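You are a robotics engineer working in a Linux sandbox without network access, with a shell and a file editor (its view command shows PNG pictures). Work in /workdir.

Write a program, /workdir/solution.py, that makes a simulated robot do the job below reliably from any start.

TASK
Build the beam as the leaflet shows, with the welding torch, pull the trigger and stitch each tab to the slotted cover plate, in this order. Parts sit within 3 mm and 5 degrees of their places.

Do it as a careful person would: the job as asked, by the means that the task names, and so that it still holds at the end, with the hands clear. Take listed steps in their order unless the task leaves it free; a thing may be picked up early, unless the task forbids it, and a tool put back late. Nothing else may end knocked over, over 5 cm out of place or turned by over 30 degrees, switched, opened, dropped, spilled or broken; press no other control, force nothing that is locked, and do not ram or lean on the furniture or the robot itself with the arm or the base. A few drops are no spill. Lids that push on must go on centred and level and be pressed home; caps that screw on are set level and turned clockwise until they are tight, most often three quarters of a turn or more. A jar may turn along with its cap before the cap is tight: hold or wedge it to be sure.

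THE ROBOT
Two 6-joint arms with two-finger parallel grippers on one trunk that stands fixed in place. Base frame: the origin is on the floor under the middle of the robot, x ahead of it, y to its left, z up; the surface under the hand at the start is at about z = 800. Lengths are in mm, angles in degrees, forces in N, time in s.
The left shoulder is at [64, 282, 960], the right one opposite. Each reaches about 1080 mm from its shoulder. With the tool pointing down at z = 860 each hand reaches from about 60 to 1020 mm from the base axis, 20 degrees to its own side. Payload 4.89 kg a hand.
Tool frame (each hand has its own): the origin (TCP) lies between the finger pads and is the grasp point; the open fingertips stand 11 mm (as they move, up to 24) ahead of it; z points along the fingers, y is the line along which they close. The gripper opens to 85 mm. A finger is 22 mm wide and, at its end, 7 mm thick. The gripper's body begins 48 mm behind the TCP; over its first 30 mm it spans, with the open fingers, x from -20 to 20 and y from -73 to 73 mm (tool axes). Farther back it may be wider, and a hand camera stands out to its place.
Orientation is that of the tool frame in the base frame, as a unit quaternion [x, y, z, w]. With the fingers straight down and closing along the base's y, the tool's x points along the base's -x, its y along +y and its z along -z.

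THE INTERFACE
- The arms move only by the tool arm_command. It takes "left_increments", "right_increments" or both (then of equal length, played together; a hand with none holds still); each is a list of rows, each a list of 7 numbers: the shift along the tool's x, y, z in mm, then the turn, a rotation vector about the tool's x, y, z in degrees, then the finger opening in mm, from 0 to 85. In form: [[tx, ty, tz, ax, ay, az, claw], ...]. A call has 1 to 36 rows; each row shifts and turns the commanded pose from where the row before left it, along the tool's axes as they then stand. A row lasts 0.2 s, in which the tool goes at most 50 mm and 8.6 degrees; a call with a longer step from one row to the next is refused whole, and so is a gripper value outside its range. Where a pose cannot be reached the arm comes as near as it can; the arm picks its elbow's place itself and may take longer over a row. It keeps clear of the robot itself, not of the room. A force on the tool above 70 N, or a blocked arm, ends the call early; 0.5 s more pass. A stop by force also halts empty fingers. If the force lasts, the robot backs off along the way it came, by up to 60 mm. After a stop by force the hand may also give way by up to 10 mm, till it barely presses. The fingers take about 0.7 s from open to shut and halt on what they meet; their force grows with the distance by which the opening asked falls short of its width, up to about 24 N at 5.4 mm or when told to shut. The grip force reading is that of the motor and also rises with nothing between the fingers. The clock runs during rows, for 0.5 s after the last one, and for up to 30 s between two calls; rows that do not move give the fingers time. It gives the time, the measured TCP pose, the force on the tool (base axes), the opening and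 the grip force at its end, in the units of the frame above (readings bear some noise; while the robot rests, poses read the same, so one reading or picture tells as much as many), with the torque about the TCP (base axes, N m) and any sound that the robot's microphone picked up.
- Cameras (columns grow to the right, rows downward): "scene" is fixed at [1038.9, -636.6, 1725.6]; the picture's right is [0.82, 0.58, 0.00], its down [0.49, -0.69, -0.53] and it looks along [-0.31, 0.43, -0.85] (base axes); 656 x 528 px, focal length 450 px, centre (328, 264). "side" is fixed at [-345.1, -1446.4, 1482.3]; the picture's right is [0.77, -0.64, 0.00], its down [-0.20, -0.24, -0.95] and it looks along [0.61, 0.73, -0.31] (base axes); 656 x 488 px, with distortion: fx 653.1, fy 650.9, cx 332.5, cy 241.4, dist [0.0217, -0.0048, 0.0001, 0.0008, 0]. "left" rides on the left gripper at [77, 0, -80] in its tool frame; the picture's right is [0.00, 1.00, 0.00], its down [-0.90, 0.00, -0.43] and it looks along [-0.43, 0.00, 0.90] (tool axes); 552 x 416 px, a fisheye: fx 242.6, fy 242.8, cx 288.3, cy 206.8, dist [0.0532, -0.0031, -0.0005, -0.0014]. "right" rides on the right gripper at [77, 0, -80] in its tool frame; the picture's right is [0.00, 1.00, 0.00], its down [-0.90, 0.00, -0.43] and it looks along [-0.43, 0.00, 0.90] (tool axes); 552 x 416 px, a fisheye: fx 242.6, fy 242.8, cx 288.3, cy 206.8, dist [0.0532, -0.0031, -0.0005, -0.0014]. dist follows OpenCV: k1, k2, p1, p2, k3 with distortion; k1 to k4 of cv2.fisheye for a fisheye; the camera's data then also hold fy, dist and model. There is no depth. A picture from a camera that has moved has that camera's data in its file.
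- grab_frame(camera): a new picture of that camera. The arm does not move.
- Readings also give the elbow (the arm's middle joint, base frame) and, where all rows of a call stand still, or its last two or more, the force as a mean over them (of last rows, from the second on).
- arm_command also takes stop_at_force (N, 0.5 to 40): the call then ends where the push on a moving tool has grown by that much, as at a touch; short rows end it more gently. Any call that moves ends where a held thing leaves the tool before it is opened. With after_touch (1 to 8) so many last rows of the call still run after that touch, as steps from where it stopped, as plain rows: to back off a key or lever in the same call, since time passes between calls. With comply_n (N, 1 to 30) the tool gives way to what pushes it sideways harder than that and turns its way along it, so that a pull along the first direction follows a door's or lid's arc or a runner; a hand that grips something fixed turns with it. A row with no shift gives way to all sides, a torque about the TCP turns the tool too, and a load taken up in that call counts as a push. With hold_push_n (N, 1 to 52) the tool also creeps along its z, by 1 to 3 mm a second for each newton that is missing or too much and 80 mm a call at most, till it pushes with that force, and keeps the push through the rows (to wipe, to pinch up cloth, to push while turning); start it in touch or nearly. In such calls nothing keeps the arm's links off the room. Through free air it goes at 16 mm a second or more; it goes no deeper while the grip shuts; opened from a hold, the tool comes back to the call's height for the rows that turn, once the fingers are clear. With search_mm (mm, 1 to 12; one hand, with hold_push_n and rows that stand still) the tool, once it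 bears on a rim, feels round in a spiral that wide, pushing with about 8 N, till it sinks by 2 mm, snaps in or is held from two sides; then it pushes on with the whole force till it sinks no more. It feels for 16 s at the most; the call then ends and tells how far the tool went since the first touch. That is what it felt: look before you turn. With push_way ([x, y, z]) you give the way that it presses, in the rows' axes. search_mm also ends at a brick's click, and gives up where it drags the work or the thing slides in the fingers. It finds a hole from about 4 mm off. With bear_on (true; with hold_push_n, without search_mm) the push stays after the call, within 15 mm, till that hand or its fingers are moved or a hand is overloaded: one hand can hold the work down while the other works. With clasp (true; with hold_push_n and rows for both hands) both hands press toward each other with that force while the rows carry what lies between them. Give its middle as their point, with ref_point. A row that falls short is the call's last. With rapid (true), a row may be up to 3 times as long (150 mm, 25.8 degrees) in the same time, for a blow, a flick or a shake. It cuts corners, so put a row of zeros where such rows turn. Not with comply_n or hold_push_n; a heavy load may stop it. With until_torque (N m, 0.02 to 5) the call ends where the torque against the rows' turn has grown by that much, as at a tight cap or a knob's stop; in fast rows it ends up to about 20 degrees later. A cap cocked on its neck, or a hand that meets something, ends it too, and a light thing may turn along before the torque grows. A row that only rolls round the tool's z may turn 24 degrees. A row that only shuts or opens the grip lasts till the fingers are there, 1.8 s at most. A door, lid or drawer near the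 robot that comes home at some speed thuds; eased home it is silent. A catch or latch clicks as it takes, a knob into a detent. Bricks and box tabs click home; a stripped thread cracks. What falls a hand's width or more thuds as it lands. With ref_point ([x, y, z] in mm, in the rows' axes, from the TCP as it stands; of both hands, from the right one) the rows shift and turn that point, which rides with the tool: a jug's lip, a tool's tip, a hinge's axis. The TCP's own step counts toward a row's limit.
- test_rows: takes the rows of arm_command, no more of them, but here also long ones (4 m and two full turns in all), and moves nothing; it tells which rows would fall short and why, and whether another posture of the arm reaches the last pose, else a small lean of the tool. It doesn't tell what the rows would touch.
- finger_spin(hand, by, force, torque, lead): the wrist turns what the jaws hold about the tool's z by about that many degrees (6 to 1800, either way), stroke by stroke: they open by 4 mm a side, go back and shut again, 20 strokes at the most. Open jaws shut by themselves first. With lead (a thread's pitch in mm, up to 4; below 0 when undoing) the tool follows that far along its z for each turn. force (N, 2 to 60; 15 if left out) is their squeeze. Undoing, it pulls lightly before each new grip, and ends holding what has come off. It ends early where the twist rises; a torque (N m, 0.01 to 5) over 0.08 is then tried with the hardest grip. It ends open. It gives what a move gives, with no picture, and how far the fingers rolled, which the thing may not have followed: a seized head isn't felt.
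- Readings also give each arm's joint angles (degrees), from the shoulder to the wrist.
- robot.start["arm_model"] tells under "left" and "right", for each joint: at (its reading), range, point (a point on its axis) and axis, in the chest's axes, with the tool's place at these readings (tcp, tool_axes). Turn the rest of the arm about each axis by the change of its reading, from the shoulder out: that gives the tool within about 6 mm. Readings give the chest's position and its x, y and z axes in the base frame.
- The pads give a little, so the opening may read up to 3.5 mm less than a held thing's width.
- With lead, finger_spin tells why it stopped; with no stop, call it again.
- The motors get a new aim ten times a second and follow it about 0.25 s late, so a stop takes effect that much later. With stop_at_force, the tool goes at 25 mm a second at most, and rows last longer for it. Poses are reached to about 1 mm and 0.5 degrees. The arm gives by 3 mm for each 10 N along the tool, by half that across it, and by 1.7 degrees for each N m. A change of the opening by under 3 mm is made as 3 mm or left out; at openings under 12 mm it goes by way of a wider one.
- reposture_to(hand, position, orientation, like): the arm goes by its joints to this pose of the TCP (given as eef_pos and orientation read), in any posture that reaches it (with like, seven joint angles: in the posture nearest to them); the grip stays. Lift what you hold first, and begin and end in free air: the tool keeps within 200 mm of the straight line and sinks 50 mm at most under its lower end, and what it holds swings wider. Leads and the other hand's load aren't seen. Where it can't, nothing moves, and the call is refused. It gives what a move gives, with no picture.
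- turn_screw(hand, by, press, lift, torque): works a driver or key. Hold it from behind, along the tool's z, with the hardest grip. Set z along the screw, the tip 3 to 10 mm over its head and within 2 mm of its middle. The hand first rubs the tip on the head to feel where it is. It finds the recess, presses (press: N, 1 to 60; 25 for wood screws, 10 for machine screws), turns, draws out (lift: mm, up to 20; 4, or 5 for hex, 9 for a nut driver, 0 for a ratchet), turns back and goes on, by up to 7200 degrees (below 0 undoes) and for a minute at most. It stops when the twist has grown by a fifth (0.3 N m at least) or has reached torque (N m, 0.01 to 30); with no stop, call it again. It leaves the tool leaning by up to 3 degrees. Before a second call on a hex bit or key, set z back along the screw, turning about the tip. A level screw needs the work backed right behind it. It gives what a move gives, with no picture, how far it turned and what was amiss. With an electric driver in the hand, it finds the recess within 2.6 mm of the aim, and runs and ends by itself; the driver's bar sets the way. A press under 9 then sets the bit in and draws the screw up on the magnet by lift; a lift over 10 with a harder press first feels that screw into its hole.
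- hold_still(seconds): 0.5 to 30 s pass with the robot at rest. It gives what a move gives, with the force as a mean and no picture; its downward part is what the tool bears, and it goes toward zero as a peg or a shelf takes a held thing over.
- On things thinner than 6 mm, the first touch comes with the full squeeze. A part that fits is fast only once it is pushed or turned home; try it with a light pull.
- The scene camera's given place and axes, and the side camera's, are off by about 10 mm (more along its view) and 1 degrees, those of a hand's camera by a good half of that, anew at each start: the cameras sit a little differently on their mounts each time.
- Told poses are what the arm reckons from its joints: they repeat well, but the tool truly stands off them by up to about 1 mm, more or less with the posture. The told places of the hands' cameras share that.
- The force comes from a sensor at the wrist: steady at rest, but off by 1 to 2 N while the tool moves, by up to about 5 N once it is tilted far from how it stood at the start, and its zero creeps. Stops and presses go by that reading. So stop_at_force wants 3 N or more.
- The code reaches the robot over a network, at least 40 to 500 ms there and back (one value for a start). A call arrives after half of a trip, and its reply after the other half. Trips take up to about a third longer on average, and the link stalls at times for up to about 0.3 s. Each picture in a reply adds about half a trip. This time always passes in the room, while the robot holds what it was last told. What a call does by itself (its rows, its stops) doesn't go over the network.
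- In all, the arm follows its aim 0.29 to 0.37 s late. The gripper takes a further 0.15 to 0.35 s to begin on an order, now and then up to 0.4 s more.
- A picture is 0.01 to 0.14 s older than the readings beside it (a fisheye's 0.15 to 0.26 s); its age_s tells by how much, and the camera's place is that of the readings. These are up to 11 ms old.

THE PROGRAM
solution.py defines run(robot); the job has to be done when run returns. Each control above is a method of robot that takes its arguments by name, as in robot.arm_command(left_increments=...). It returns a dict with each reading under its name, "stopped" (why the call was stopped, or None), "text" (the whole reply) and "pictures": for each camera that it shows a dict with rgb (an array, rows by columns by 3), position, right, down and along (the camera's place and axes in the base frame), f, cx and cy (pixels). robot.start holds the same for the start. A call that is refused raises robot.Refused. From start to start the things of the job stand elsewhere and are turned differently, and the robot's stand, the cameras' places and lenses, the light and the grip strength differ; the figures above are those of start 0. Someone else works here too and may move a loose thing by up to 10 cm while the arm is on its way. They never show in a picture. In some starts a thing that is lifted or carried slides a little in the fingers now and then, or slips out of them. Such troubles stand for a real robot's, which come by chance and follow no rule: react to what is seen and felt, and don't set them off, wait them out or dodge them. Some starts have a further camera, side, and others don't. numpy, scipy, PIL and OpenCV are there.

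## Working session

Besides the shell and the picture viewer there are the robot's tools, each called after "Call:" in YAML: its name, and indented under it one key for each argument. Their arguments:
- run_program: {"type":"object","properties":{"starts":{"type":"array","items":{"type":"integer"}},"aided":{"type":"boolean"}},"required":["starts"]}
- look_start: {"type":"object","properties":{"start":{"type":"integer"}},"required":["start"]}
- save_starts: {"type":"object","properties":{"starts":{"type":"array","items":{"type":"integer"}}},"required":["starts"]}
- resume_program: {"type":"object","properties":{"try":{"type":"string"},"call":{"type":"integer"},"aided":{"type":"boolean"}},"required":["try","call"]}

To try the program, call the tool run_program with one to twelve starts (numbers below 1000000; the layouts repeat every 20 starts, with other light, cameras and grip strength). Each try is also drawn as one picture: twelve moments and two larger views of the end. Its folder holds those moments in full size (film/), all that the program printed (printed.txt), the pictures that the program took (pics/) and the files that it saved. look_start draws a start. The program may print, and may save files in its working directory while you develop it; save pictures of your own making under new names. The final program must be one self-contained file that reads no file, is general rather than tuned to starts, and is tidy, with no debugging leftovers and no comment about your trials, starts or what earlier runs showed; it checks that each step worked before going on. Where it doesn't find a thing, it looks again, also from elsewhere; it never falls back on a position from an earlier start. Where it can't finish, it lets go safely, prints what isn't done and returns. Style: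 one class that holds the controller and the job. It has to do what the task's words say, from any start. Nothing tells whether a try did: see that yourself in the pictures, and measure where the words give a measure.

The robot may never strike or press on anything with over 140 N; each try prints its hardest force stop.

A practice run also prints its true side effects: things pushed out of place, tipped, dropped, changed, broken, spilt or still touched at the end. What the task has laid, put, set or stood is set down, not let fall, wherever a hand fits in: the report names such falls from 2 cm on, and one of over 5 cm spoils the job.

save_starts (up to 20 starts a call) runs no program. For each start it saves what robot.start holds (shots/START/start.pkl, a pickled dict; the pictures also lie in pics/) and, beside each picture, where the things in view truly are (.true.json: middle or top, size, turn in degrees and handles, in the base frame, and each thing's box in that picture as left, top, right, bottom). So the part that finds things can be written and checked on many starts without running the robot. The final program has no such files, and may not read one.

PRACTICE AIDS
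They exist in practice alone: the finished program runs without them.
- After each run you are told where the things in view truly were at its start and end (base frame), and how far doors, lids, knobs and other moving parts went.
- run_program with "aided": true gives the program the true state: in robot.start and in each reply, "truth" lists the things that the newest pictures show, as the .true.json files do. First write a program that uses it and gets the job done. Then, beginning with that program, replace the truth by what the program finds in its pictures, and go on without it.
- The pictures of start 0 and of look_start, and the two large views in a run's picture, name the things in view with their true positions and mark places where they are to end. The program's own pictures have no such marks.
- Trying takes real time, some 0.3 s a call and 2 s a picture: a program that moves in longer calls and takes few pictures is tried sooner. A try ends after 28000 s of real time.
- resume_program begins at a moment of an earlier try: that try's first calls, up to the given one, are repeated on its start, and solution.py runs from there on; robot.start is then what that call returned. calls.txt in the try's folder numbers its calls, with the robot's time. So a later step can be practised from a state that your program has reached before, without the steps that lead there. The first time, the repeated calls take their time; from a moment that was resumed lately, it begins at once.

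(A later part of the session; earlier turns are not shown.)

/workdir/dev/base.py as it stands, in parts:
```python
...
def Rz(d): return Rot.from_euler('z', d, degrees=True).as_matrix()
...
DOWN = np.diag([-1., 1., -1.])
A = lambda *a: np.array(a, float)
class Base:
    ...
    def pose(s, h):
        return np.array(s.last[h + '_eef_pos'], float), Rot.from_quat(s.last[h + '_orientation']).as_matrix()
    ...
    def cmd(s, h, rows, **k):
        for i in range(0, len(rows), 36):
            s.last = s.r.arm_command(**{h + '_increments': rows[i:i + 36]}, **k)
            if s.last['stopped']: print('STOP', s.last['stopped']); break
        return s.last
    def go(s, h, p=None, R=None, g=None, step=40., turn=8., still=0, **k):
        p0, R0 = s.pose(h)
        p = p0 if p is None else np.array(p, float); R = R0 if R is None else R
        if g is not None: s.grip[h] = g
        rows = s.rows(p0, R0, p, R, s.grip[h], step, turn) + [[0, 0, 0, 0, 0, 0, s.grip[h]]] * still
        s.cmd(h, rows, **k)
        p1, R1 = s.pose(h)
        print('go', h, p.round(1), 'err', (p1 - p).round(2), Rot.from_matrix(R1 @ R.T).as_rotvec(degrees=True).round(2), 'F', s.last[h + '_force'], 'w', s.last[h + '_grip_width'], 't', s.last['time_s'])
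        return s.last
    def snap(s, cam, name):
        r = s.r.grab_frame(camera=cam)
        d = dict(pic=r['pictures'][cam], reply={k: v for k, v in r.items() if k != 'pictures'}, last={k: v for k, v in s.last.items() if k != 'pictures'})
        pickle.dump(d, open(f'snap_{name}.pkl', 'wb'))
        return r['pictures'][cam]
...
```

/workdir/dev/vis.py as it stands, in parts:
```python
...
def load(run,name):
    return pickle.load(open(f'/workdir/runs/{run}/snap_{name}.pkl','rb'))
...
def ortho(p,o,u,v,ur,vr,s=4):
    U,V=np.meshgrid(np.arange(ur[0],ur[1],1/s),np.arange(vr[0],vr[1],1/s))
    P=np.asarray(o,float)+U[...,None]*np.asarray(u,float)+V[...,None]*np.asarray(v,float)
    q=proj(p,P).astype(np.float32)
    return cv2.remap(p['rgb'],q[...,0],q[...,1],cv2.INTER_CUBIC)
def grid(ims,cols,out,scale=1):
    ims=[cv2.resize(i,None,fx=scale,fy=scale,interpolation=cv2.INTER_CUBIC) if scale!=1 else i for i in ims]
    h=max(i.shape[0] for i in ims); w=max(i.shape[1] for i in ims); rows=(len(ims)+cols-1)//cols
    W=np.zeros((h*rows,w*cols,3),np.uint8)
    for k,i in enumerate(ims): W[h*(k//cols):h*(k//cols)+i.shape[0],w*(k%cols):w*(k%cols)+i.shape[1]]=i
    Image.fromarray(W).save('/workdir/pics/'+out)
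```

View /workdir/pics/a.png

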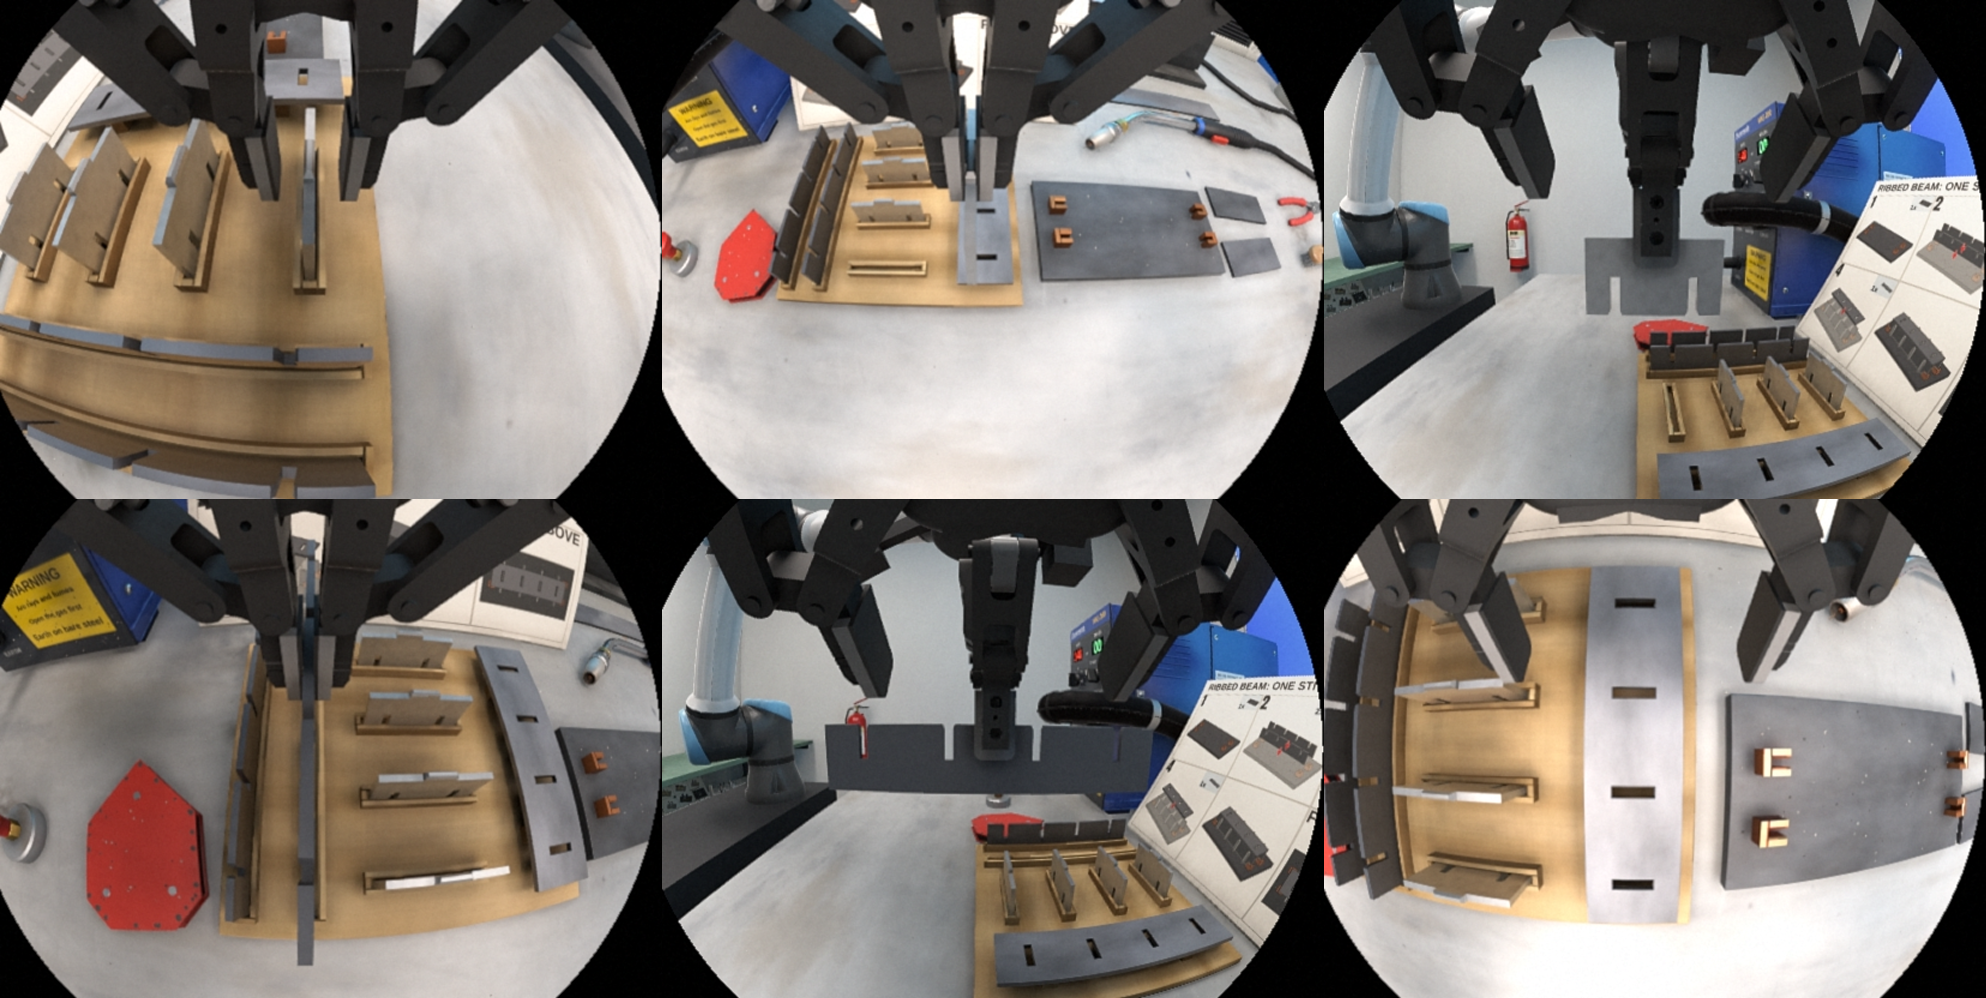

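View /workdir/pics/b.png

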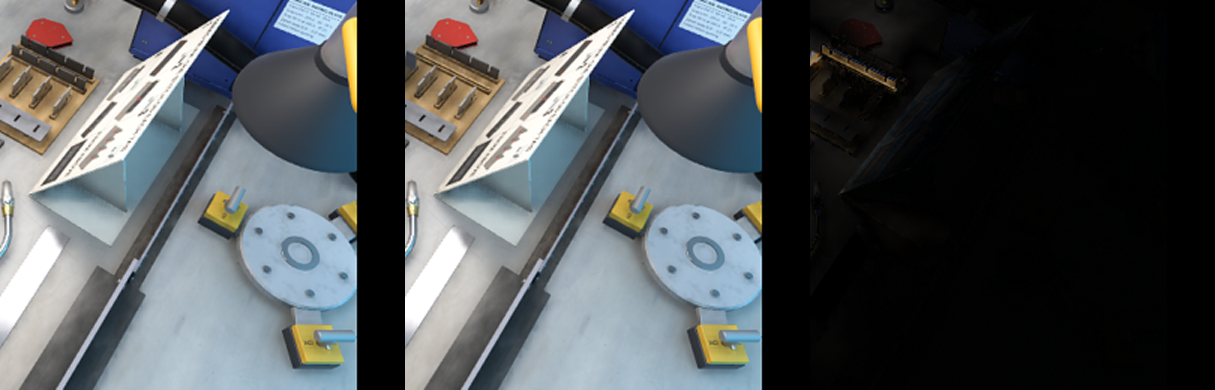

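```bash
cd /workdir/dev; cat >> vis.py <<'EOF'
def ruled(im,ur,vr,s,step=10):
    im=im.copy()
    for u in np.arange(np.ceil(ur[0]/step)*step,ur[1],step):
        x=int(round((u-ur[0])*s)); cv2.line(im,(x,0),(x,8),(255,255,0),1); cv2.putText(im,str(int(u)),(x-10,20),0,0.35,(255,255,0),1)
    for v in np.arange(np.ceil(vr[0]/step)*step,vr[1],step):
        y=int(round((v-vr[0])*s)); cv2.line(im,(0,y),(8,y),(255,255,0),1); cv2.putText(im,str(int(v)),(10,y+4),0,0.35,(255,255,0),1)
    return im
def ro(p,o,u,v,ur,vr,s=4,step=10,gain=1):
    im=ortho(p,o,u,v,ur,vr,s)
    if gain!=1: im=(255*(im/255.)**(1/gain)).astype(np.uint8)
    return ruled(im,ur,vr,s,step)
EOF
python3 -c "
from vis import *
r='004_start0'
X,Y,Z=np.eye(3)
a=ro(load(r,'ribside')['pic'],(560,-1,1000),X,-Z,(-45,45),(-5,60),8,5)
b=ro(load(r,'railside')['pic'],(560,-3,1000),X,-Z,(-110,110),(-5,60),8,10,1.5)
c=ro(load(r,'rf0')['pic'],(635,-185,826),X,-Y,(-45,45),(-130,-70),8,5,1.5)
d=ro(load(r,'lc0')['pic'],(665,-9,830),X,-Y,(-110,110),(-32,32),8,10,1)
grid([np.hstack([a,np.vstack([c,np.zeros((a.shape[0]-c.shape[0],c.shape[1],3),np.uint8)])]),b,d],1,'a.png')
"
```

```text
(no output)
```

View /workdir/pics/a.png

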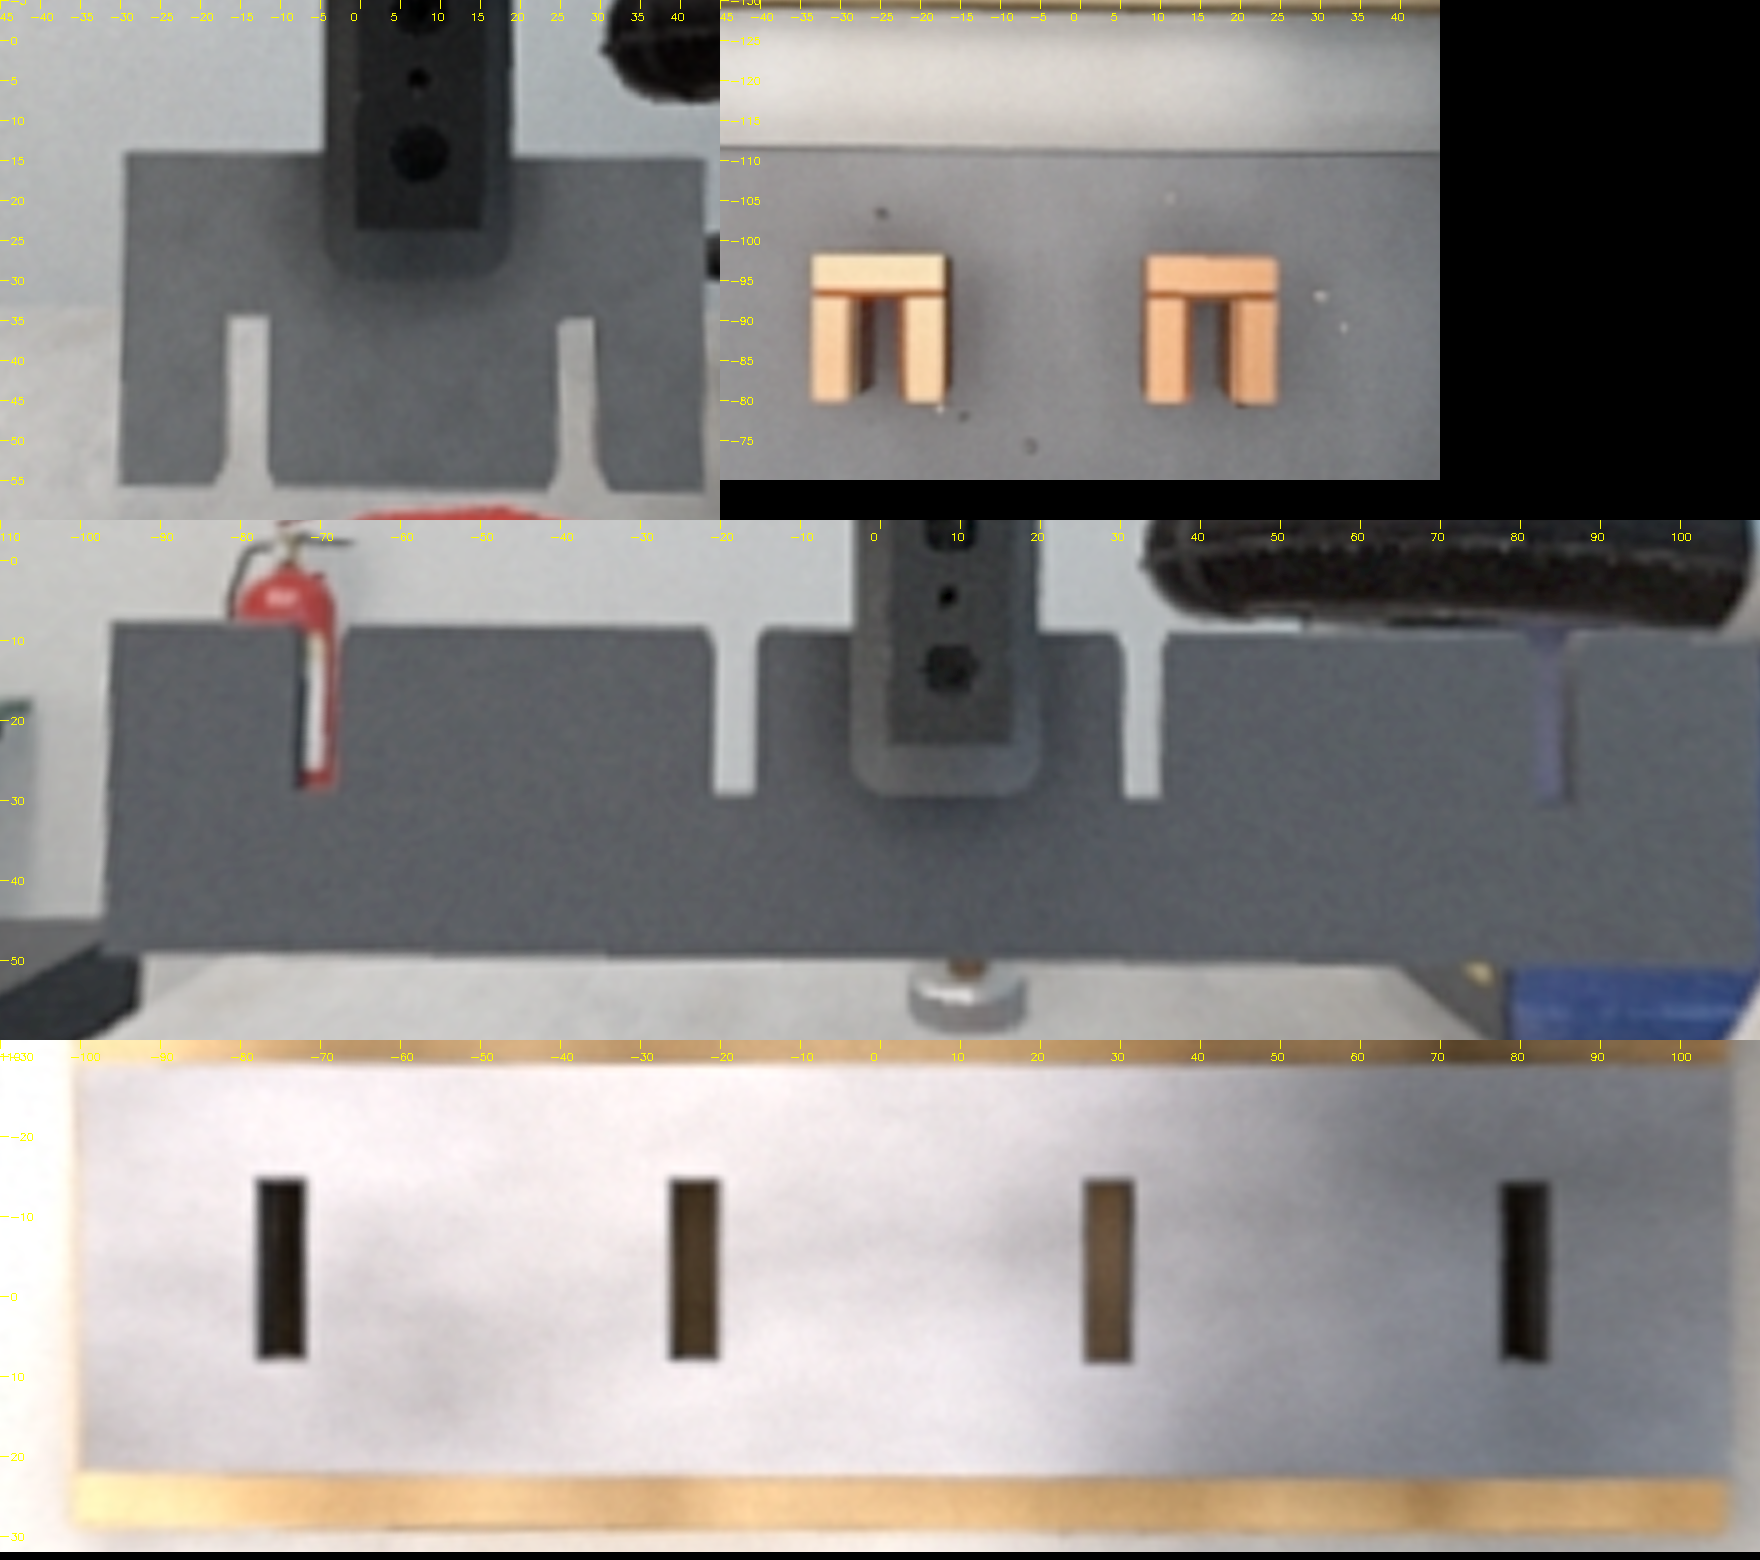

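```bash
cd /workdir; cat > dev/e4.py <<'EOF'
def run(robot):
    b = Base(robot)
    h = 'left'
    for P, R in [(A(600, 100, 950), DOWN), (A(635, -150, 900), Rz(-90) @ DOWN)]:
        b.go(h, P, R)
        for i in range(4): b.go(h, P, R)
        print('still'); b.go(h, still=3); b.go(h, still=3)
        print('steps')
        for d in [0.3, 0.3, 0.3, 0.3, -0.3, -0.3, 1, 1, -1, -1, 3, 3, -3, -3]:
            p0, R0 = b.pose(h)
            b.cmd(h, [[d, 0, 0, 0, 0, 0, 85]])
            p1, R1 = b.pose(h)
            print(d, (R0.T @ (p1 - p0)).round(2), Rot.from_matrix(R0.T @ R1).as_rotvec(degrees=True).round(2))
        for d in [10, 10, 10, -10, -10, -10]:
            p0, R0 = b.pose(h)
            b.cmd(h, [[0, 0, d / 5, 0, 0, 0, 85]] * 5)
            p1, R1 = b.pose(h)
            print('z', d, (R0.T @ (p1 - p0)).round(2), Rot.from_matrix(R0.T @ R1).as_rotvec(degrees=True).round(2))
EOF
cat dev/base.py dev/e4.py > solution.py
```

```text
(no output)
```

Call:
run_program:
  starts: [0]

```text
start 0: the program ran to its end; ended at 70 s after 54 calls; force stops 0; side effects: none; picture: runs/005_start0/film.png
truly, at the start (base frame, mm): long notched rail middle [665.0, 197.0, 829.0], turned 0.0 degrees; long notched rail middle [665.0, 157.0, 829.0], turned 0.0 degrees; short cross rib middle [584.0, 87.0, 831.0], turned -90.0 degrees; short cross rib middle [638.0, 87.0, 831.0], turned -90.0 degrees; short cross rib middle [692.0, 87.0, 831.0], turned -90.0 degrees; short cross rib middle [746.0, 87.0, 831.0], turned -90.0 degrees; slotted cover plate middle [665.0, -9.0, 827.0], turned 0.0 degrees; welding torch middle [795.0, -341.0, 814.0], turned -144.0 degrees; trigger mode dial middle [780.0, 395.0, 1068.0], turned to 0.0 degrees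 (shut 0.0, open 70.0); current dial middle [780.0, 515.0, 1068.0], turned to 100.0 degrees (shut 0.0, open 200.0); welding magnet middle [605.0, 276.0, 808.0], turned 10.0 degrees; steel test coupon middle [600.0, -385.0, 803.0], turned -86.0 degrees; magnetic earth clamp middle [595.0, 415.0, 831.0], turned -90.0 degrees; welder power switch middle [780.0, 530.0, 985.0], turned to 90.0 degrees (shut 0.0, open 90.0); beam jig middle [635.0, -185.0, 813.0], turned -90.0 degrees; steel test coupon middle [682.0, -393.0, 803.0], turned -94.0 degrees
truly, at the end (base frame, mm): long notched rail middle [665.0, 197.0, 829.0], turned 0.0 degrees; long notched rail middle [665.0, 157.0, 829.0], turned 0.0 degrees; short cross rib middle [584.0, 87.0, 831.0], turned -90.0 degrees; short cross rib middle [638.0, 87.0, 831.0], turned -90.0 degrees; short cross rib middle [692.0, 87.0, 831.0], turned -90.0 degrees; short cross rib middle [746.0, 87.0, 831.0], turned -90.0 degrees; slotted cover plate middle [665.0, -9.0, 827.0], turned 0.0 degrees; welding torch middle [795.0, -341.0, 814.0], turned -144.0 degrees; beam jig middle [635.0, -185.0, 813.0], turned -90.0 degrees; gas nozzle middle [770.0, -167.0, 813.0], turned -144.0 degrees; beam parts board middle [665.0, 85.0, 812.0], turned -90.0 degrees; steel test coupon middle [600.0, -385.0, 803.0], turned -86.0 degrees; steel test coupon middle [682.0, -393.0, 803.0], turned -94.0 degrees; torch trigger middle [811.0, -417.0, 815.0], slid to -0.0 (shut 0.0, open 4.0); leaflet middle [908.0, 62.0, 933.0], turned -91.0 degrees; flat steel plate middle [908.0, -329.0, 803.0], turned -88.0 degrees
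truly, parts that move: trigger mode dial turns from 0 (shut) to 70 (open) degrees: 0 at the start, 0 to 0 on the way, 0 at the end; current dial turns from 0 (shut) to 200 (open) degrees: 100 at the start, 100 to 100 on the way, 100 at the end; welder power switch turns from 0 (shut) to 90 (open) degrees: 90 at the start, 90 to 90 on the way, 90 at the end; torch trigger slides from 0 (shut) to 4 (open) mm: -0 at the start, -0 to -0 on the way, -0 at the end
 [600. 100. 950.] err [-0.5  0.9 -0.2] [-0.11 -0.11  0.  ] F [0.5, 0.0, 0.3] w 85.1 t 4.0
go left [600. 100. 950.] err [ 0.1  0.  -0.3] [-0.11 -0.11  0.  ] F [0.4, -0.1, 0.5] w 85.1 t 5.0
go left [600. 100. 950.] err [ 0.1 -0.1  0.9] [0.34 0.23 0.  ] F [0.2, 0.2, 0.1] w 85.1 t 6.0
still
go left [600.1  99.9 950.9] err [-0.1  0.  -0.1] [0. 0. 0.] F [0.3, 0.2, 0.2] w 85.1 t 7.7
go left [600.   99.9 950.8] err [0. 0. 0.] [0. 0. 0.] F [0.3, 0.1, 0.0] w 85.1 t 9.3
steps
0.3 [-0.   0.1  0. ] [0. 0. 0.]
0.3 [ 0.6 -0.6 -0.1] [0. 0. 0.]
0.3 [0. 0. 0.] [0. 0. 0.]
0.3 [0. 0. 0.] [0. 0. 0.]
-0.3 [0. 0. 0.] [0. 0. 0.]
-0.3 [0. 0. 0.] [0. 0. 0.]
1 [0.8  0.8  0.41] [0. 0. 0.]
1 [ 0.7 -0.8 -0.2] [0. 0. 0.]
-1 [0. 0. 0.] [0. 0. 0.]
-1 [-1.5  -0.    0.09] [0. 0. 0.]
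3 [ 3.    0.5  -0.08] [0. 0. 0.]
3 [ 2.4  -0.5   0.21] [0. 0. 0.]
-3 [-2.2   0.6  -0.01] [-0.11  0.11  0.  ]
-3 [-3.   -0.5  -0.02] [ 0.   -0.11 -0.  ]
z 10 [-0.54  0.62  9.6 ] [0.11 0.   0.  ]
z 10 [-0.14 -0.46 10.3 ] [0. 0. 0.]
z 10 [ 0.16 -0.46 10.2 ] [0. 0. 0.]
z -10 [ -0.06   0.26 -10.7 ] [0. 0. 0.]
z -10 [ 0.34  0.15 -9.1 ] [0. 0. 0.]
z -10 [  0.04  -0.24 -10.4 ] [0. 0. 0.]
go left [ 635. -150.  900.] err [0.  0.2 0. ] [-0.16 -0.   -0.08] F [0.2, 0.2, 0.1] w 85.1 t 37.7
go left [ 635. -150.  900.] err [0.2 0.5 0.1] [-0.24 -0.08 -0.  ] F [0.1, -0.1, 0.1] w 85.1 t 38.8
go left [ 635. -150.  900.] err [ 0.1 -0.8  0. ] [ 0.24  0.24 -0.  ] F [0.2, -0.1, 0.1] w 85.1 t 39.8
go left [ 635. -150.  900.] err [0.  0.3 0.2] [-0.24 -0.08 -0.  ] F [0.7, -0.1, -0.1] w 85.1 t 40.8
go left [ 635. -150.  900.] err [-0.1  0.4  0.3] [ 0.16  0.16 -0.  ] F [-0.2, -0.1, 0.1] w 85.1 t 41.8
still
go left [ 634.9 -149.6  900.3] err [ 0.  -0.1  0.1] [0. 0. 0.] F [0.2, -0.1, 0.0] w 85.1 t 43.4
go left [ 634.9 -149.7  900.4] err [0. 0. 0.] [0. 0. 0.] F [0.2, -0.2, -0.3] w 85.1 t 45.1
steps
0.3 [0. 0. 0.] [0. 0. 0.]
0.3 [0. 0. 0.] [0. 0. 0.]
0.3 [ 0.7 -0.4  0. ] [0. 0. 0.]
0.3 [ 0.1 -0.1  0.1] [0. 0. 0.]
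-0.3 [ 0.  -0.  -0.1] [0. 0. 0.]
-0.3 [-0.7  0.7  0.2] [0. 0. 0.]
1 [ 0.7 -0.6  0. ] [0. 0. 0.]
1 [ 1.6  0.3 -0.1] [0. 0. 0.]
-1 [-1.1  0.4  0.1] [0. 0. 0.]
-1 [-0.5 -0.7 -0.2] [0. 0. 0.]
3 [2.7  0.6  0.11] [0. 0. 0.]
3 [ 2.3  -0.6  -0.29] [0. 0. 0.]
-3 [-2.1   0.4   0.39] [0. 0. 0.]
-3 [-2.8  -0.7  -0.01] [0. 0. 0.]
z 10 [-0.73  0.73  9.6 ] [0. 0. 0.]
z 10 [ 0.17 -0.37 10.8 ] [0. 0. 0.]
z 10 [-0.23  0.43  9.  ] [0. 0. 0.]
z -10 [ 0.43 -0.43 -9.9 ] [0. 0. 0.]
z -10 [-0.37  0.37 -9.5 ] [0. 0. 0.]
z -10 [  0.23  -0.13 -10.1 ] [0. 0. 0.]
```

```bash
cd /workdir; cat runs/005_start0/printed.txt | cut -c1-100
```

```text
go left [600. 100. 950.] err [ 0.1 -0.4 -0.6] [0.11 0.   0.  ] F [0.3, 0.2, 0.4] w 85.1 t 2.0
go left [600. 100. 950.] err [0.1 0.  0.8] [-0.11 -0.11  0.  ] F [0.3, 0.1, 0.4] w 85.1 t 3.0
go left [600. 100. 950.] err [-0.5  0.9 -0.2] [-0.11 -0.11  0.  ] F [0.5, 0.0, 0.3] w 85.1 t 4.0
go left [600. 100. 950.] err [ 0.1  0.  -0.3] [-0.11 -0.11  0.  ] F [0.4, -0.1, 0.5] w 85.1 t 5.0
go left [600. 100. 950.] err [ 0.1 -0.1  0.9] [0.34 0.23 0.  ] F [0.2, 0.2, 0.1] w 85.1 t 6.0
still
go left [600.1  99.9 950.9] err [-0.1  0.  -0.1] [0. 0. 0.] F [0.3, 0.2, 0.2] w 85.1 t 7.7
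go left [600.   99.9 950.8] err [0. 0. 0.] [0. 0. 0.] F [0.3, 0.1, 0.0] w 85.1 t 9.3
steps
0.3 [-0.   0.1  0. ] [0. 0. 0.]
0.3 [ 0.6 -0.6 -0.1] [0. 0. 0.]
0.3 [0. 0. 0.] [0. 0. 0.]
0.3 [0. 0. 0.] [0. 0. 0.]
-0.3 [0. 0. 0.] [0. 0. 0.]
-0.3 [0. 0. 0.] [0. 0. 0.]
1 [0.8  0.8  0.41] [0. 0. 0.]
1 [ 0.7 -0.8 -0.2] [0. 0. 0.]
-1 [0. 0. 0.] [0. 0. 0.]
-1 [-1.5  -0.    0.09] [0. 0. 0.]
3 [ 3.    0.5  -0.08] [0. 0. 0.]
3 [ 2.4  -0.5   0.21] [0. 0. 0.]
-3 [-2.2   0.6  -0.01] [-0.11  0.11  0.  ]
-3 [-3.   -0.5  -0.02] [ 0.   -0.11 -0.  ]
z 10 [-0.54  0.62  9.6 ] [0.11 0.   0.  ]
z 10 [-0.14 -0.46 10.3 ] [0. 0. 0.]
z 10 [ 0.16 -0.46 10.2 ] [0. 0. 0.]
z -10 [ -0.06   0.26 -10.7 ] [0. 0. 0.]
z -10 [ 0.34  0.15 -9.1 ] [0. 0. 0.]
z -10 [  0.04  -0.24 -10.4 ] [0. 0. 0.]
go left [ 635. -150.  900.] err [0.  0.2 0. ] [-0.16 -0.   -0.08] F [0.2, 0.2, 0.1] w 85.1 t 37.7
go left [ 635. -150.  900.] err [0.2 0.5 0.1] [-0.24 -0.08 -0.  ] F [0.1, -0.1, 0.1] w 85.1 t 38.8
go left [ 635. -150.  900.] err [ 0.1 -0.8  0. ] [ 0.24  0.24 -0.  ] F [0.2, -0.1, 0.1] w 85.1 t 39.
go left [ 635. -150.  900.] err [0.  0.3 0.2] [-0.24 -0.08 -0.  ] F [0.7, -0.1, -0.1] w 85.1 t 40.8
go left [ 635. -150.  900.] err [-0.1  0.4  0.3] [ 0.16  0.16 -0.  ] F [-0.2, -0.1, 0.1] w 85.1 t 41
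still
go left [ 634.9 -149.6  900.3] err [ 0.  -0.1  0.1] [0. 0. 0.] F [0.2, -0.1, 0.0] w 85.1 t 43.4
go left [ 634.9 -149.7  900.4] err [0. 0. 0.] [0. 0. 0.] F [0.2, -0.2, -0.3] w 85.1 t 45.1
steps
0.3 [0. 0. 0.] [0. 0. 0.]
0.3 [0. 0. 0.] [0. 0. 0.]
0.3 [ 0.7 -0.4  0. ] [0. 0. 0.]
0.3 [ 0.1 -0.1  0.1] [0. 0. 0.]
-0.3 [ 0.  -0.  -0.1] [0. 0. 0.]
-0.3 [-0.7  0.7  0.2] [0. 0. 0.]
1 [ 0.7 -0.6  0. ] [0. 0. 0.]
1 [ 1.6  0.3 -0.1] [0. 0. 0.]
-1 [-1.1  0.4  0.1] [0. 0. 0.]
-1 [-0.5 -0.7 -0.2] [0. 0. 0.]
3 [2.7  0.6  0.11] [0. 0. 0.]
3 [ 2.3  -0.6  -0.29] [0. 0. 0.]
-3 [-2.1   0.4   0.39] [0. 0. 0.]
-3 [-2.8  -0.7  -0.01] [0. 0. 0.]
z 10 [-0.73  0.73  9.6 ] [0. 0. 0.]
z 10 [ 0.17 -0.37 10.8 ] [0. 0. 0.]
z 10 [-0.23  0.43  9.  ] [0. 0. 0.]
z -10 [ 0.43 -0.43 -9.9 ] [0. 0. 0.]
z -10 [-0.37  0.37 -9.5 ] [0. 0. 0.]
z -10 [  0.23  -0.13 -10.1 ] [0. 0. 0.]
```

```bash
cd /workdir; python3 - <<'EOF'
s=open('dev/base.py').read()
s=s.replace("        s.n = 0\n","        s.n = 0\n        s.aim = {h: s.pose(h) for h in ('left', 'right')}\n        s.quiet = False\n")
s=s.replace("        p0, R0 = s.pose(h)\n        p = p0","        p0, R0 = s.aim[h]\n        p = p0")
s=s.replace("        p1, R1 = s.pose(h)\n        print(","""        p1, R1 = s.pose(h)
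        st = s.last['stopped']
        if not st: s.aim[h] = (p, R)
        elif 'on the row' in st:
            u = (p - p0) / (np.linalg.norm(p - p0) + 1e-9); s.aim[h] = (p0 + u * (u @ (p1 - p0)), R if np.allclose(R, R0) else R1)
        else: s.aim[h] = (p1, R1)
        if not s.quiet or st: print(""")
open('dev/base.py','w').write(s)
EOF
cat > dev/e5.py <<'EOF'
def run(robot):
    b = Base(robot); b.quiet = True
    T = robot.start['truth']
    def get(n, T): return [t for t in T if t['name'] == n]
    J = np.array(get('beam jig', T)[0]['centre']); J[2] = 0
    BASE = {'left': A(60, 420, 0), 'right': A(60, -420, 0)}
    PARK = {'left': A(450, 330, 1050), 'right': A(450, -380, 1050)}
    for h in PARK: b.go(h, PARK[h], DOWN)
    def near(T, n, p):
        c = get(n, T)
        return min(c, key=lambda t: np.linalg.norm(np.array(t['centre']) - p)) if c else None
    def truth(h):
        return robot.grab_frame(camera=h)['truth']
    rails = sorted(get('long notched rail', T), key=lambda t: t['centre'][1])
    ribs = sorted(get('short cross rib', T), key=lambda t: t['centre'][0])
    jobs = [(rails[0], A(20, 0, 0)), (rails[1], A(-20, 0, 0))] + [(r, A(0, y, 0)) for r, y in zip(ribs, (-75, -25, 25, 75))] + [(get('slotted cover plate', T)[0], A(0, 0, 0))]
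    cur = None
    for t, off in jobs:
        n = t['name']; p = np.array(t['centre']); q = J + off
        d = {h: max(np.linalg.norm((p - BASE[h])[:2]), np.linalg.norm((q - BASE[h])[:2])) for h in BASE}
        h = 'left' if d['left'] < 900 else min(d, key=d.get)
        if cur and cur != h: b.go(cur, PARK[cur], DOWN)
        cur = h
        zp, zq, op = (838, 863, 70) if 'cover' in n else (855, 856, 22)
        Rp = Rz(t['yaw']) @ DOWN; Rq = DOWN if 'rib' in n else Rz(-90) @ DOWN
        b.go(h, A(p[0], p[1], 900), Rp, g=op)
        tt = truth(h); t2 = near(tt, n, p)
        if t2['centre'] != t['centre']: print('MOVED', t['centre'], t2['centre'], t2['yaw'])
        p = np.array(t2['centre']); Rp = Rz(t2['yaw']) @ DOWN
        b.go(h, A(p[0], p[1], 900), Rp, g=op)
        b.go(h, A(p[0], p[1], zp), Rp, step=10, stop_at_force=8)
        b.go(h, g=0, still=5)
        b.go(h, A(p[0], p[1], 910), step=15)
        b.go(h, A(q[0], q[1], 910), Rq, still=1)
        tt = truth(h); P, R = b.pose(h); t3 = near(tt, n, P - A(0, 0, 25))
        jig = get('beam jig', tt)
        print(n, h, round(d[h]), 'in hand', (np.array(t3['centre']) - P).round(1), t3['yaw'], t3['tilt'], 'w', b.last[h + '_grip_width'], b.last[h + '_finger_force'], 'jig', jig and (jig[0]['centre'], jig[0]['yaw']))
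        e = (np.array(t3['centre']) - P) * [1, 1, 0]
        if np.linalg.norm(e) < 1.6: e = e * 0
        b.go(h, A(q[0], q[1], zq - 3) - e, step=4, stop_at_force=8)
        print('   end', (b.pose(h)[0] - A(q[0], q[1], zq)).round(1), b.last[h + '_force'])
        b.go(h, g=op if 'cover' in n else 16, still=3)
        b.go(h, b.aim[h][0] * [1, 1, 0] + A(0, 0, 910), step=15)
    b.go(cur, J + A(0, 0, 930), DOWN, g=85, still=2)
    b.snap(cur, 'end')
    for t in truth(cur):
        if t['name'] in ('long notched rail', 'short cross rib', 'slotted cover plate', 'beam jig'): print(t['name'], np.array(t['centre']) - J, t['yaw'], t['tilt'])
    b.go(cur, PARK[cur], DOWN)
EOF
cat dev/base.py dev/e5.py > solution.py
```

```text
(no output)
```

Call:
run_program:
  starts: [0]
  aided: true

```text
start 0: the program ran to its end; ended at 169 s after 83 calls; force stops 0; side effects: none; picture: runs/006_start0/film.png
truly, at the start (base frame, mm): long notched rail middle [665.0, 197.0, 829.0], turned 0.0 degrees; long notched rail middle [665.0, 157.0, 829.0], turned 0.0 degrees; short cross rib middle [584.0, 87.0, 831.0], turned -90.0 degrees; short cross rib middle [638.0, 87.0, 831.0], turned -90.0 degrees; short cross rib middle [692.0, 87.0, 831.0], turned -90.0 degrees; short cross rib middle [746.0, 87.0, 831.0], turned -90.0 degrees; slotted cover plate middle [665.0, -9.0, 827.0], turned 0.0 degrees; welding torch middle [795.0, -341.0, 814.0], turned -144.0 degrees; trigger mode dial middle [780.0, 395.0, 1068.0], turned to 0.0 degrees (shut 0.0, open 70.0); current dial middle [780.0, 515.0, 1068.0], turned to 100.0 degrees (shut 0.0, open 200.0); welding magnet middle [605.0, 276.0, 808.0], turned 10.0 degrees; steel test coupon middle [600.0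, -385.0, 803.0], turned -86.0 degrees; magnetic earth clamp middle [595.0, 415.0, 831.0], turned -90.0 degrees; welder power switch middle [780.0, 530.0, 985.0], turned to 90.0 degrees (shut 0.0, open 90.0); beam jig middle [635.0, -185.0, 813.0], turned -90.0 degrees; steel test coupon middle [682.0, -393.0, 803.0], turned -94.0 degrees
truly, at the end (base frame, mm): long notched rail middle [615.0, -185.0, 832.0], turned -90.0 degrees; long notched rail middle [655.0, -185.0, 832.0], turned -90.0 degrees; short cross rib middle [636.0, -259.0, 834.0], turned 0.0 degrees; short cross rib middle [636.0, -210.0, 834.0], turned 0.0 degrees; short cross rib middle [636.0, -160.0, 834.0], turned 0.0 degrees; short cross rib middle [636.0, -109.0, 834.0], turned 0.0 degrees; slotted cover plate middle [636.0, -184.0, 854.0], turned -90.0 degrees; welding torch middle [795.0, -341.0, 814.0], turned -144.0 degrees; magnetic earth clamp middle [595.0, 415.0, 831.0], turned -90.0 degrees; welding magnet middle [605.0, 276.0, 808.0], turned 10.0 degrees; steel test coupon middle [600.0, -385.0, 803.0], turned -86.0 degrees; trigger mode dial middle [780.0, 395.0, 1068.0], turned to 0.0 degrees (shut 0.0, open 70.0); steel test coupon middle [682.0, -393.0, 803.0], turned -94.0 degrees; wire brush middle [595.0, -650.0, 820.0], turned 93.0 degrees; beam jig middle [635.0, -185.0, 813.0], turned -90.0 degrees; welder power switch middle [780.0, 530.0, 985.0], turned to 90.0 degrees (shut 0.0, open 90.0)
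truly, parts that move: trigger mode dial turns from 0 (shut) to 70 (open) degrees: 0 at the start, 0 to 0 on the way, 0 at the end; current dial turns from 0 (shut) to 200 (open) degrees: 100 at the start, 100 to 100 on the way, 100 at the end; welder power switch turns from 0 (shut) to 90 (open) degrees: 90 at the start, 90 to 90 on the way, 90 at the end; torch trigger slides from 0 (shut) to 4 (open) mm: -0 at the start, -0 to -0 on the way, -0 at the end
.  853.] err [-0.2 -0.8 11.8] [0.   0.   0.08] F [1.7, -2.2, -1.2] w 3.9 t 44.0
   end [-0.2 -0.8  8.8] [1.7, -2.2, -1.2]
short cross rib left 891 in hand [  0.7   0.4 -22.6] 0.0 0 w 3.9 20.6 jig ([635.0, -185.0, 813.0], -90.0)
STOP stopped in row 15 (left hand): the force on the tool changed by as much as was asked; the commanded pose now lies on the row's line, as far along as the tool got
go left [ 635. -260.  853.] err [0.3 0.5 5. ] [ 0.23 -0.11 -0.23] F [0.3, -0.3, 0.7] w 3.9 t 65.9
   end [0.3 0.5 2. ] [0.3, -0.3, 0.7]
short cross rib left 853 in hand [  1.2   0.4 -23.8] 0.0 0 w 3.9 20.3 jig ([635.0, -185.0, 813.0], -90.0)
STOP stopped in row 15 (left hand): the force on the tool changed by as much as was asked; the commanded pose now lies on the row's line, as far along as the tool got
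go left [ 635. -210.  853.] err [0.1 0.1 5.4] [-0.11 -0.11  0.11] F [-0.2, -0.4, 1.1] w 3.9 t 88.9
   end [0.1 0.1 2.4] [-0.2, -0.4, 1.1]
short cross rib left 817 in hand [  0.   -0.2 -22.5] 0.0 0 w 3.9 20.3 jig ([635.0, -185.0, 813.0], -90.0)
STOP stopped in row 15 (left hand): the force on the tool changed by as much as was asked; the commanded pose now lies on the row's line, as far along as the tool got
go left [ 635. -160.  853.] err [0.8 0.3 4.5] [-0.11 -0.11  0.23] F [0.1, -0.2, 0.8] w 3.9 t 111.5
   end [0.8 0.3 1.5] [0.1, -0.2, 0.8]
short cross rib left 782 in hand [  0.5   0.2 -24.5] 0.0 0 w 3.9 20.7 jig ([635.0, -185.0, 813.0], -90.0)
STOP stopped in row 15 (left hand): the force on the tool changed by as much as was asked; the commanded pose now lies on the row's line, as far along as the tool got
go left [ 635. -110.  853.] err [0.6 0.6 5.5] [-0.23 -0.23  0.  ] F [-0.1, -0.1, 1.6] w 3.9 t 134.5
   end [0.6 0.6 2.5] [-0.1, -0.1, 1.6]
slotted cover plate left 835 in hand [-1.   0.4 -9.2] -90.0 0 w 49.6 23.7 jig ([635.0, -185.0, 813.0], -90.0)
STOP stopped in row 13 (left hand): the force on the tool changed by as much as was asked; the commanded pose now lies on the row's line, as far along as the tool got
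go left [ 635. -185.  860.] err [0.9 0.2 4.2] [ 0.   -0.16 -0.16] F [0.0, 0.1, -2.1] w 49.6 t 156.7
   end [0.9 0.2 1.2] [0.0, 0.1, -2.1]
long notched rail [-20.   0. 832.] -90.0 0
long notched rail [ 20.   0. 832.] -90.0 0
short cross rib [  1. -74. 834.] 0.0 0
short cross rib [  1. -25. 834.] 0.0 0
short cross rib [  1.  25. 834.] 0.0 0
short cross rib [  1.  76. 834.] 0.0 0
slotted cover plate [  1.   1. 854.] -90.0 0
beam jig [  0.   0. 813.] -90.0 0
```

```bash
cd /workdir; cat runs/006_start0/printed.txt | cut -c1-140 | grep -v "^go"
```

```text
long notched rail left 849 in hand [  0.2   0.9 -26.1] -90.0 0 w 3.9 20.3 jig ([635.0, -185.0, 813.0], -90.0)
STOP stopped in row 15 (left hand): the force on the tool changed by as much as was asked; the commanded pose now lies on the row's line, as
   end [0.7 0.2 1.7] [0.2, -0.2, -1.5]
long notched rail left 821 in hand [ -0.5   0.6 -25.4] -90.0 0 w 3.9 20.8 jig ([635.0, -185.0, 813.0], -90.0)
STOP stopped in row 15 (left hand): the force on the tool changed by as much as was asked; the commanded pose now lies on the row's line, as
   end [-0.2 -0.8  8.8] [1.7, -2.2, -1.2]
short cross rib left 891 in hand [  0.7   0.4 -22.6] 0.0 0 w 3.9 20.6 jig ([635.0, -185.0, 813.0], -90.0)
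STOP stopped in row 15 (left hand): the force on the tool changed by as much as was asked; the commanded pose now lies on the row's line, as
   end [0.3 0.5 2. ] [0.3, -0.3, 0.7]
short cross rib left 853 in hand [  1.2   0.4 -23.8] 0.0 0 w 3.9 20.3 jig ([635.0, -185.0, 813.0], -90.0)
STOP stopped in row 15 (left hand): the force on the tool changed by as much as was asked; the commanded pose now lies on the row's line, as
   end [0.1 0.1 2.4] [-0.2, -0.4, 1.1]
short cross rib left 817 in hand [  0.   -0.2 -22.5] 0.0 0 w 3.9 20.3 jig ([635.0, -185.0, 813.0], -90.0)
STOP stopped in row 15 (left hand): the force on the tool changed by as much as was asked; the commanded pose now lies on the row's line, as
   end [0.8 0.3 1.5] [0.1, -0.2, 0.8]
short cross rib left 782 in hand [  0.5   0.2 -24.5] 0.0 0 w 3.9 20.7 jig ([635.0, -185.0, 813.0], -90.0)
STOP stopped in row 15 (left hand): the force on the tool changed by as much as was asked; the commanded pose now lies on the row's line, as
   end [0.6 0.6 2.5] [-0.1, -0.1, 1.6]
slotted cover plate left 835 in hand [-1.   0.4 -9.2] -90.0 0 w 49.6 23.7 jig ([635.0, -185.0, 813.0], -90.0)
STOP stopped in row 13 (left hand): the force on the tool changed by as much as was asked; the commanded pose now lies on the row's line, as
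   end [0.9 0.2 1.2] [0.0, 0.1, -2.1]
long notched rail [-20.   0. 832.] -90.0 0
long notched rail [ 20.   0. 832.] -90.0 0
short cross rib [  1. -74. 834.] 0.0 0
short cross rib [  1. -25. 834.] 0.0 0
short cross rib [  1.  25. 834.] 0.0 0
short cross rib [  1.  76. 834.] 0.0 0
slotted cover plate [  1.   1. 854.] -90.0 0
beam jig [  0.   0. 813.] -90.0 0
```

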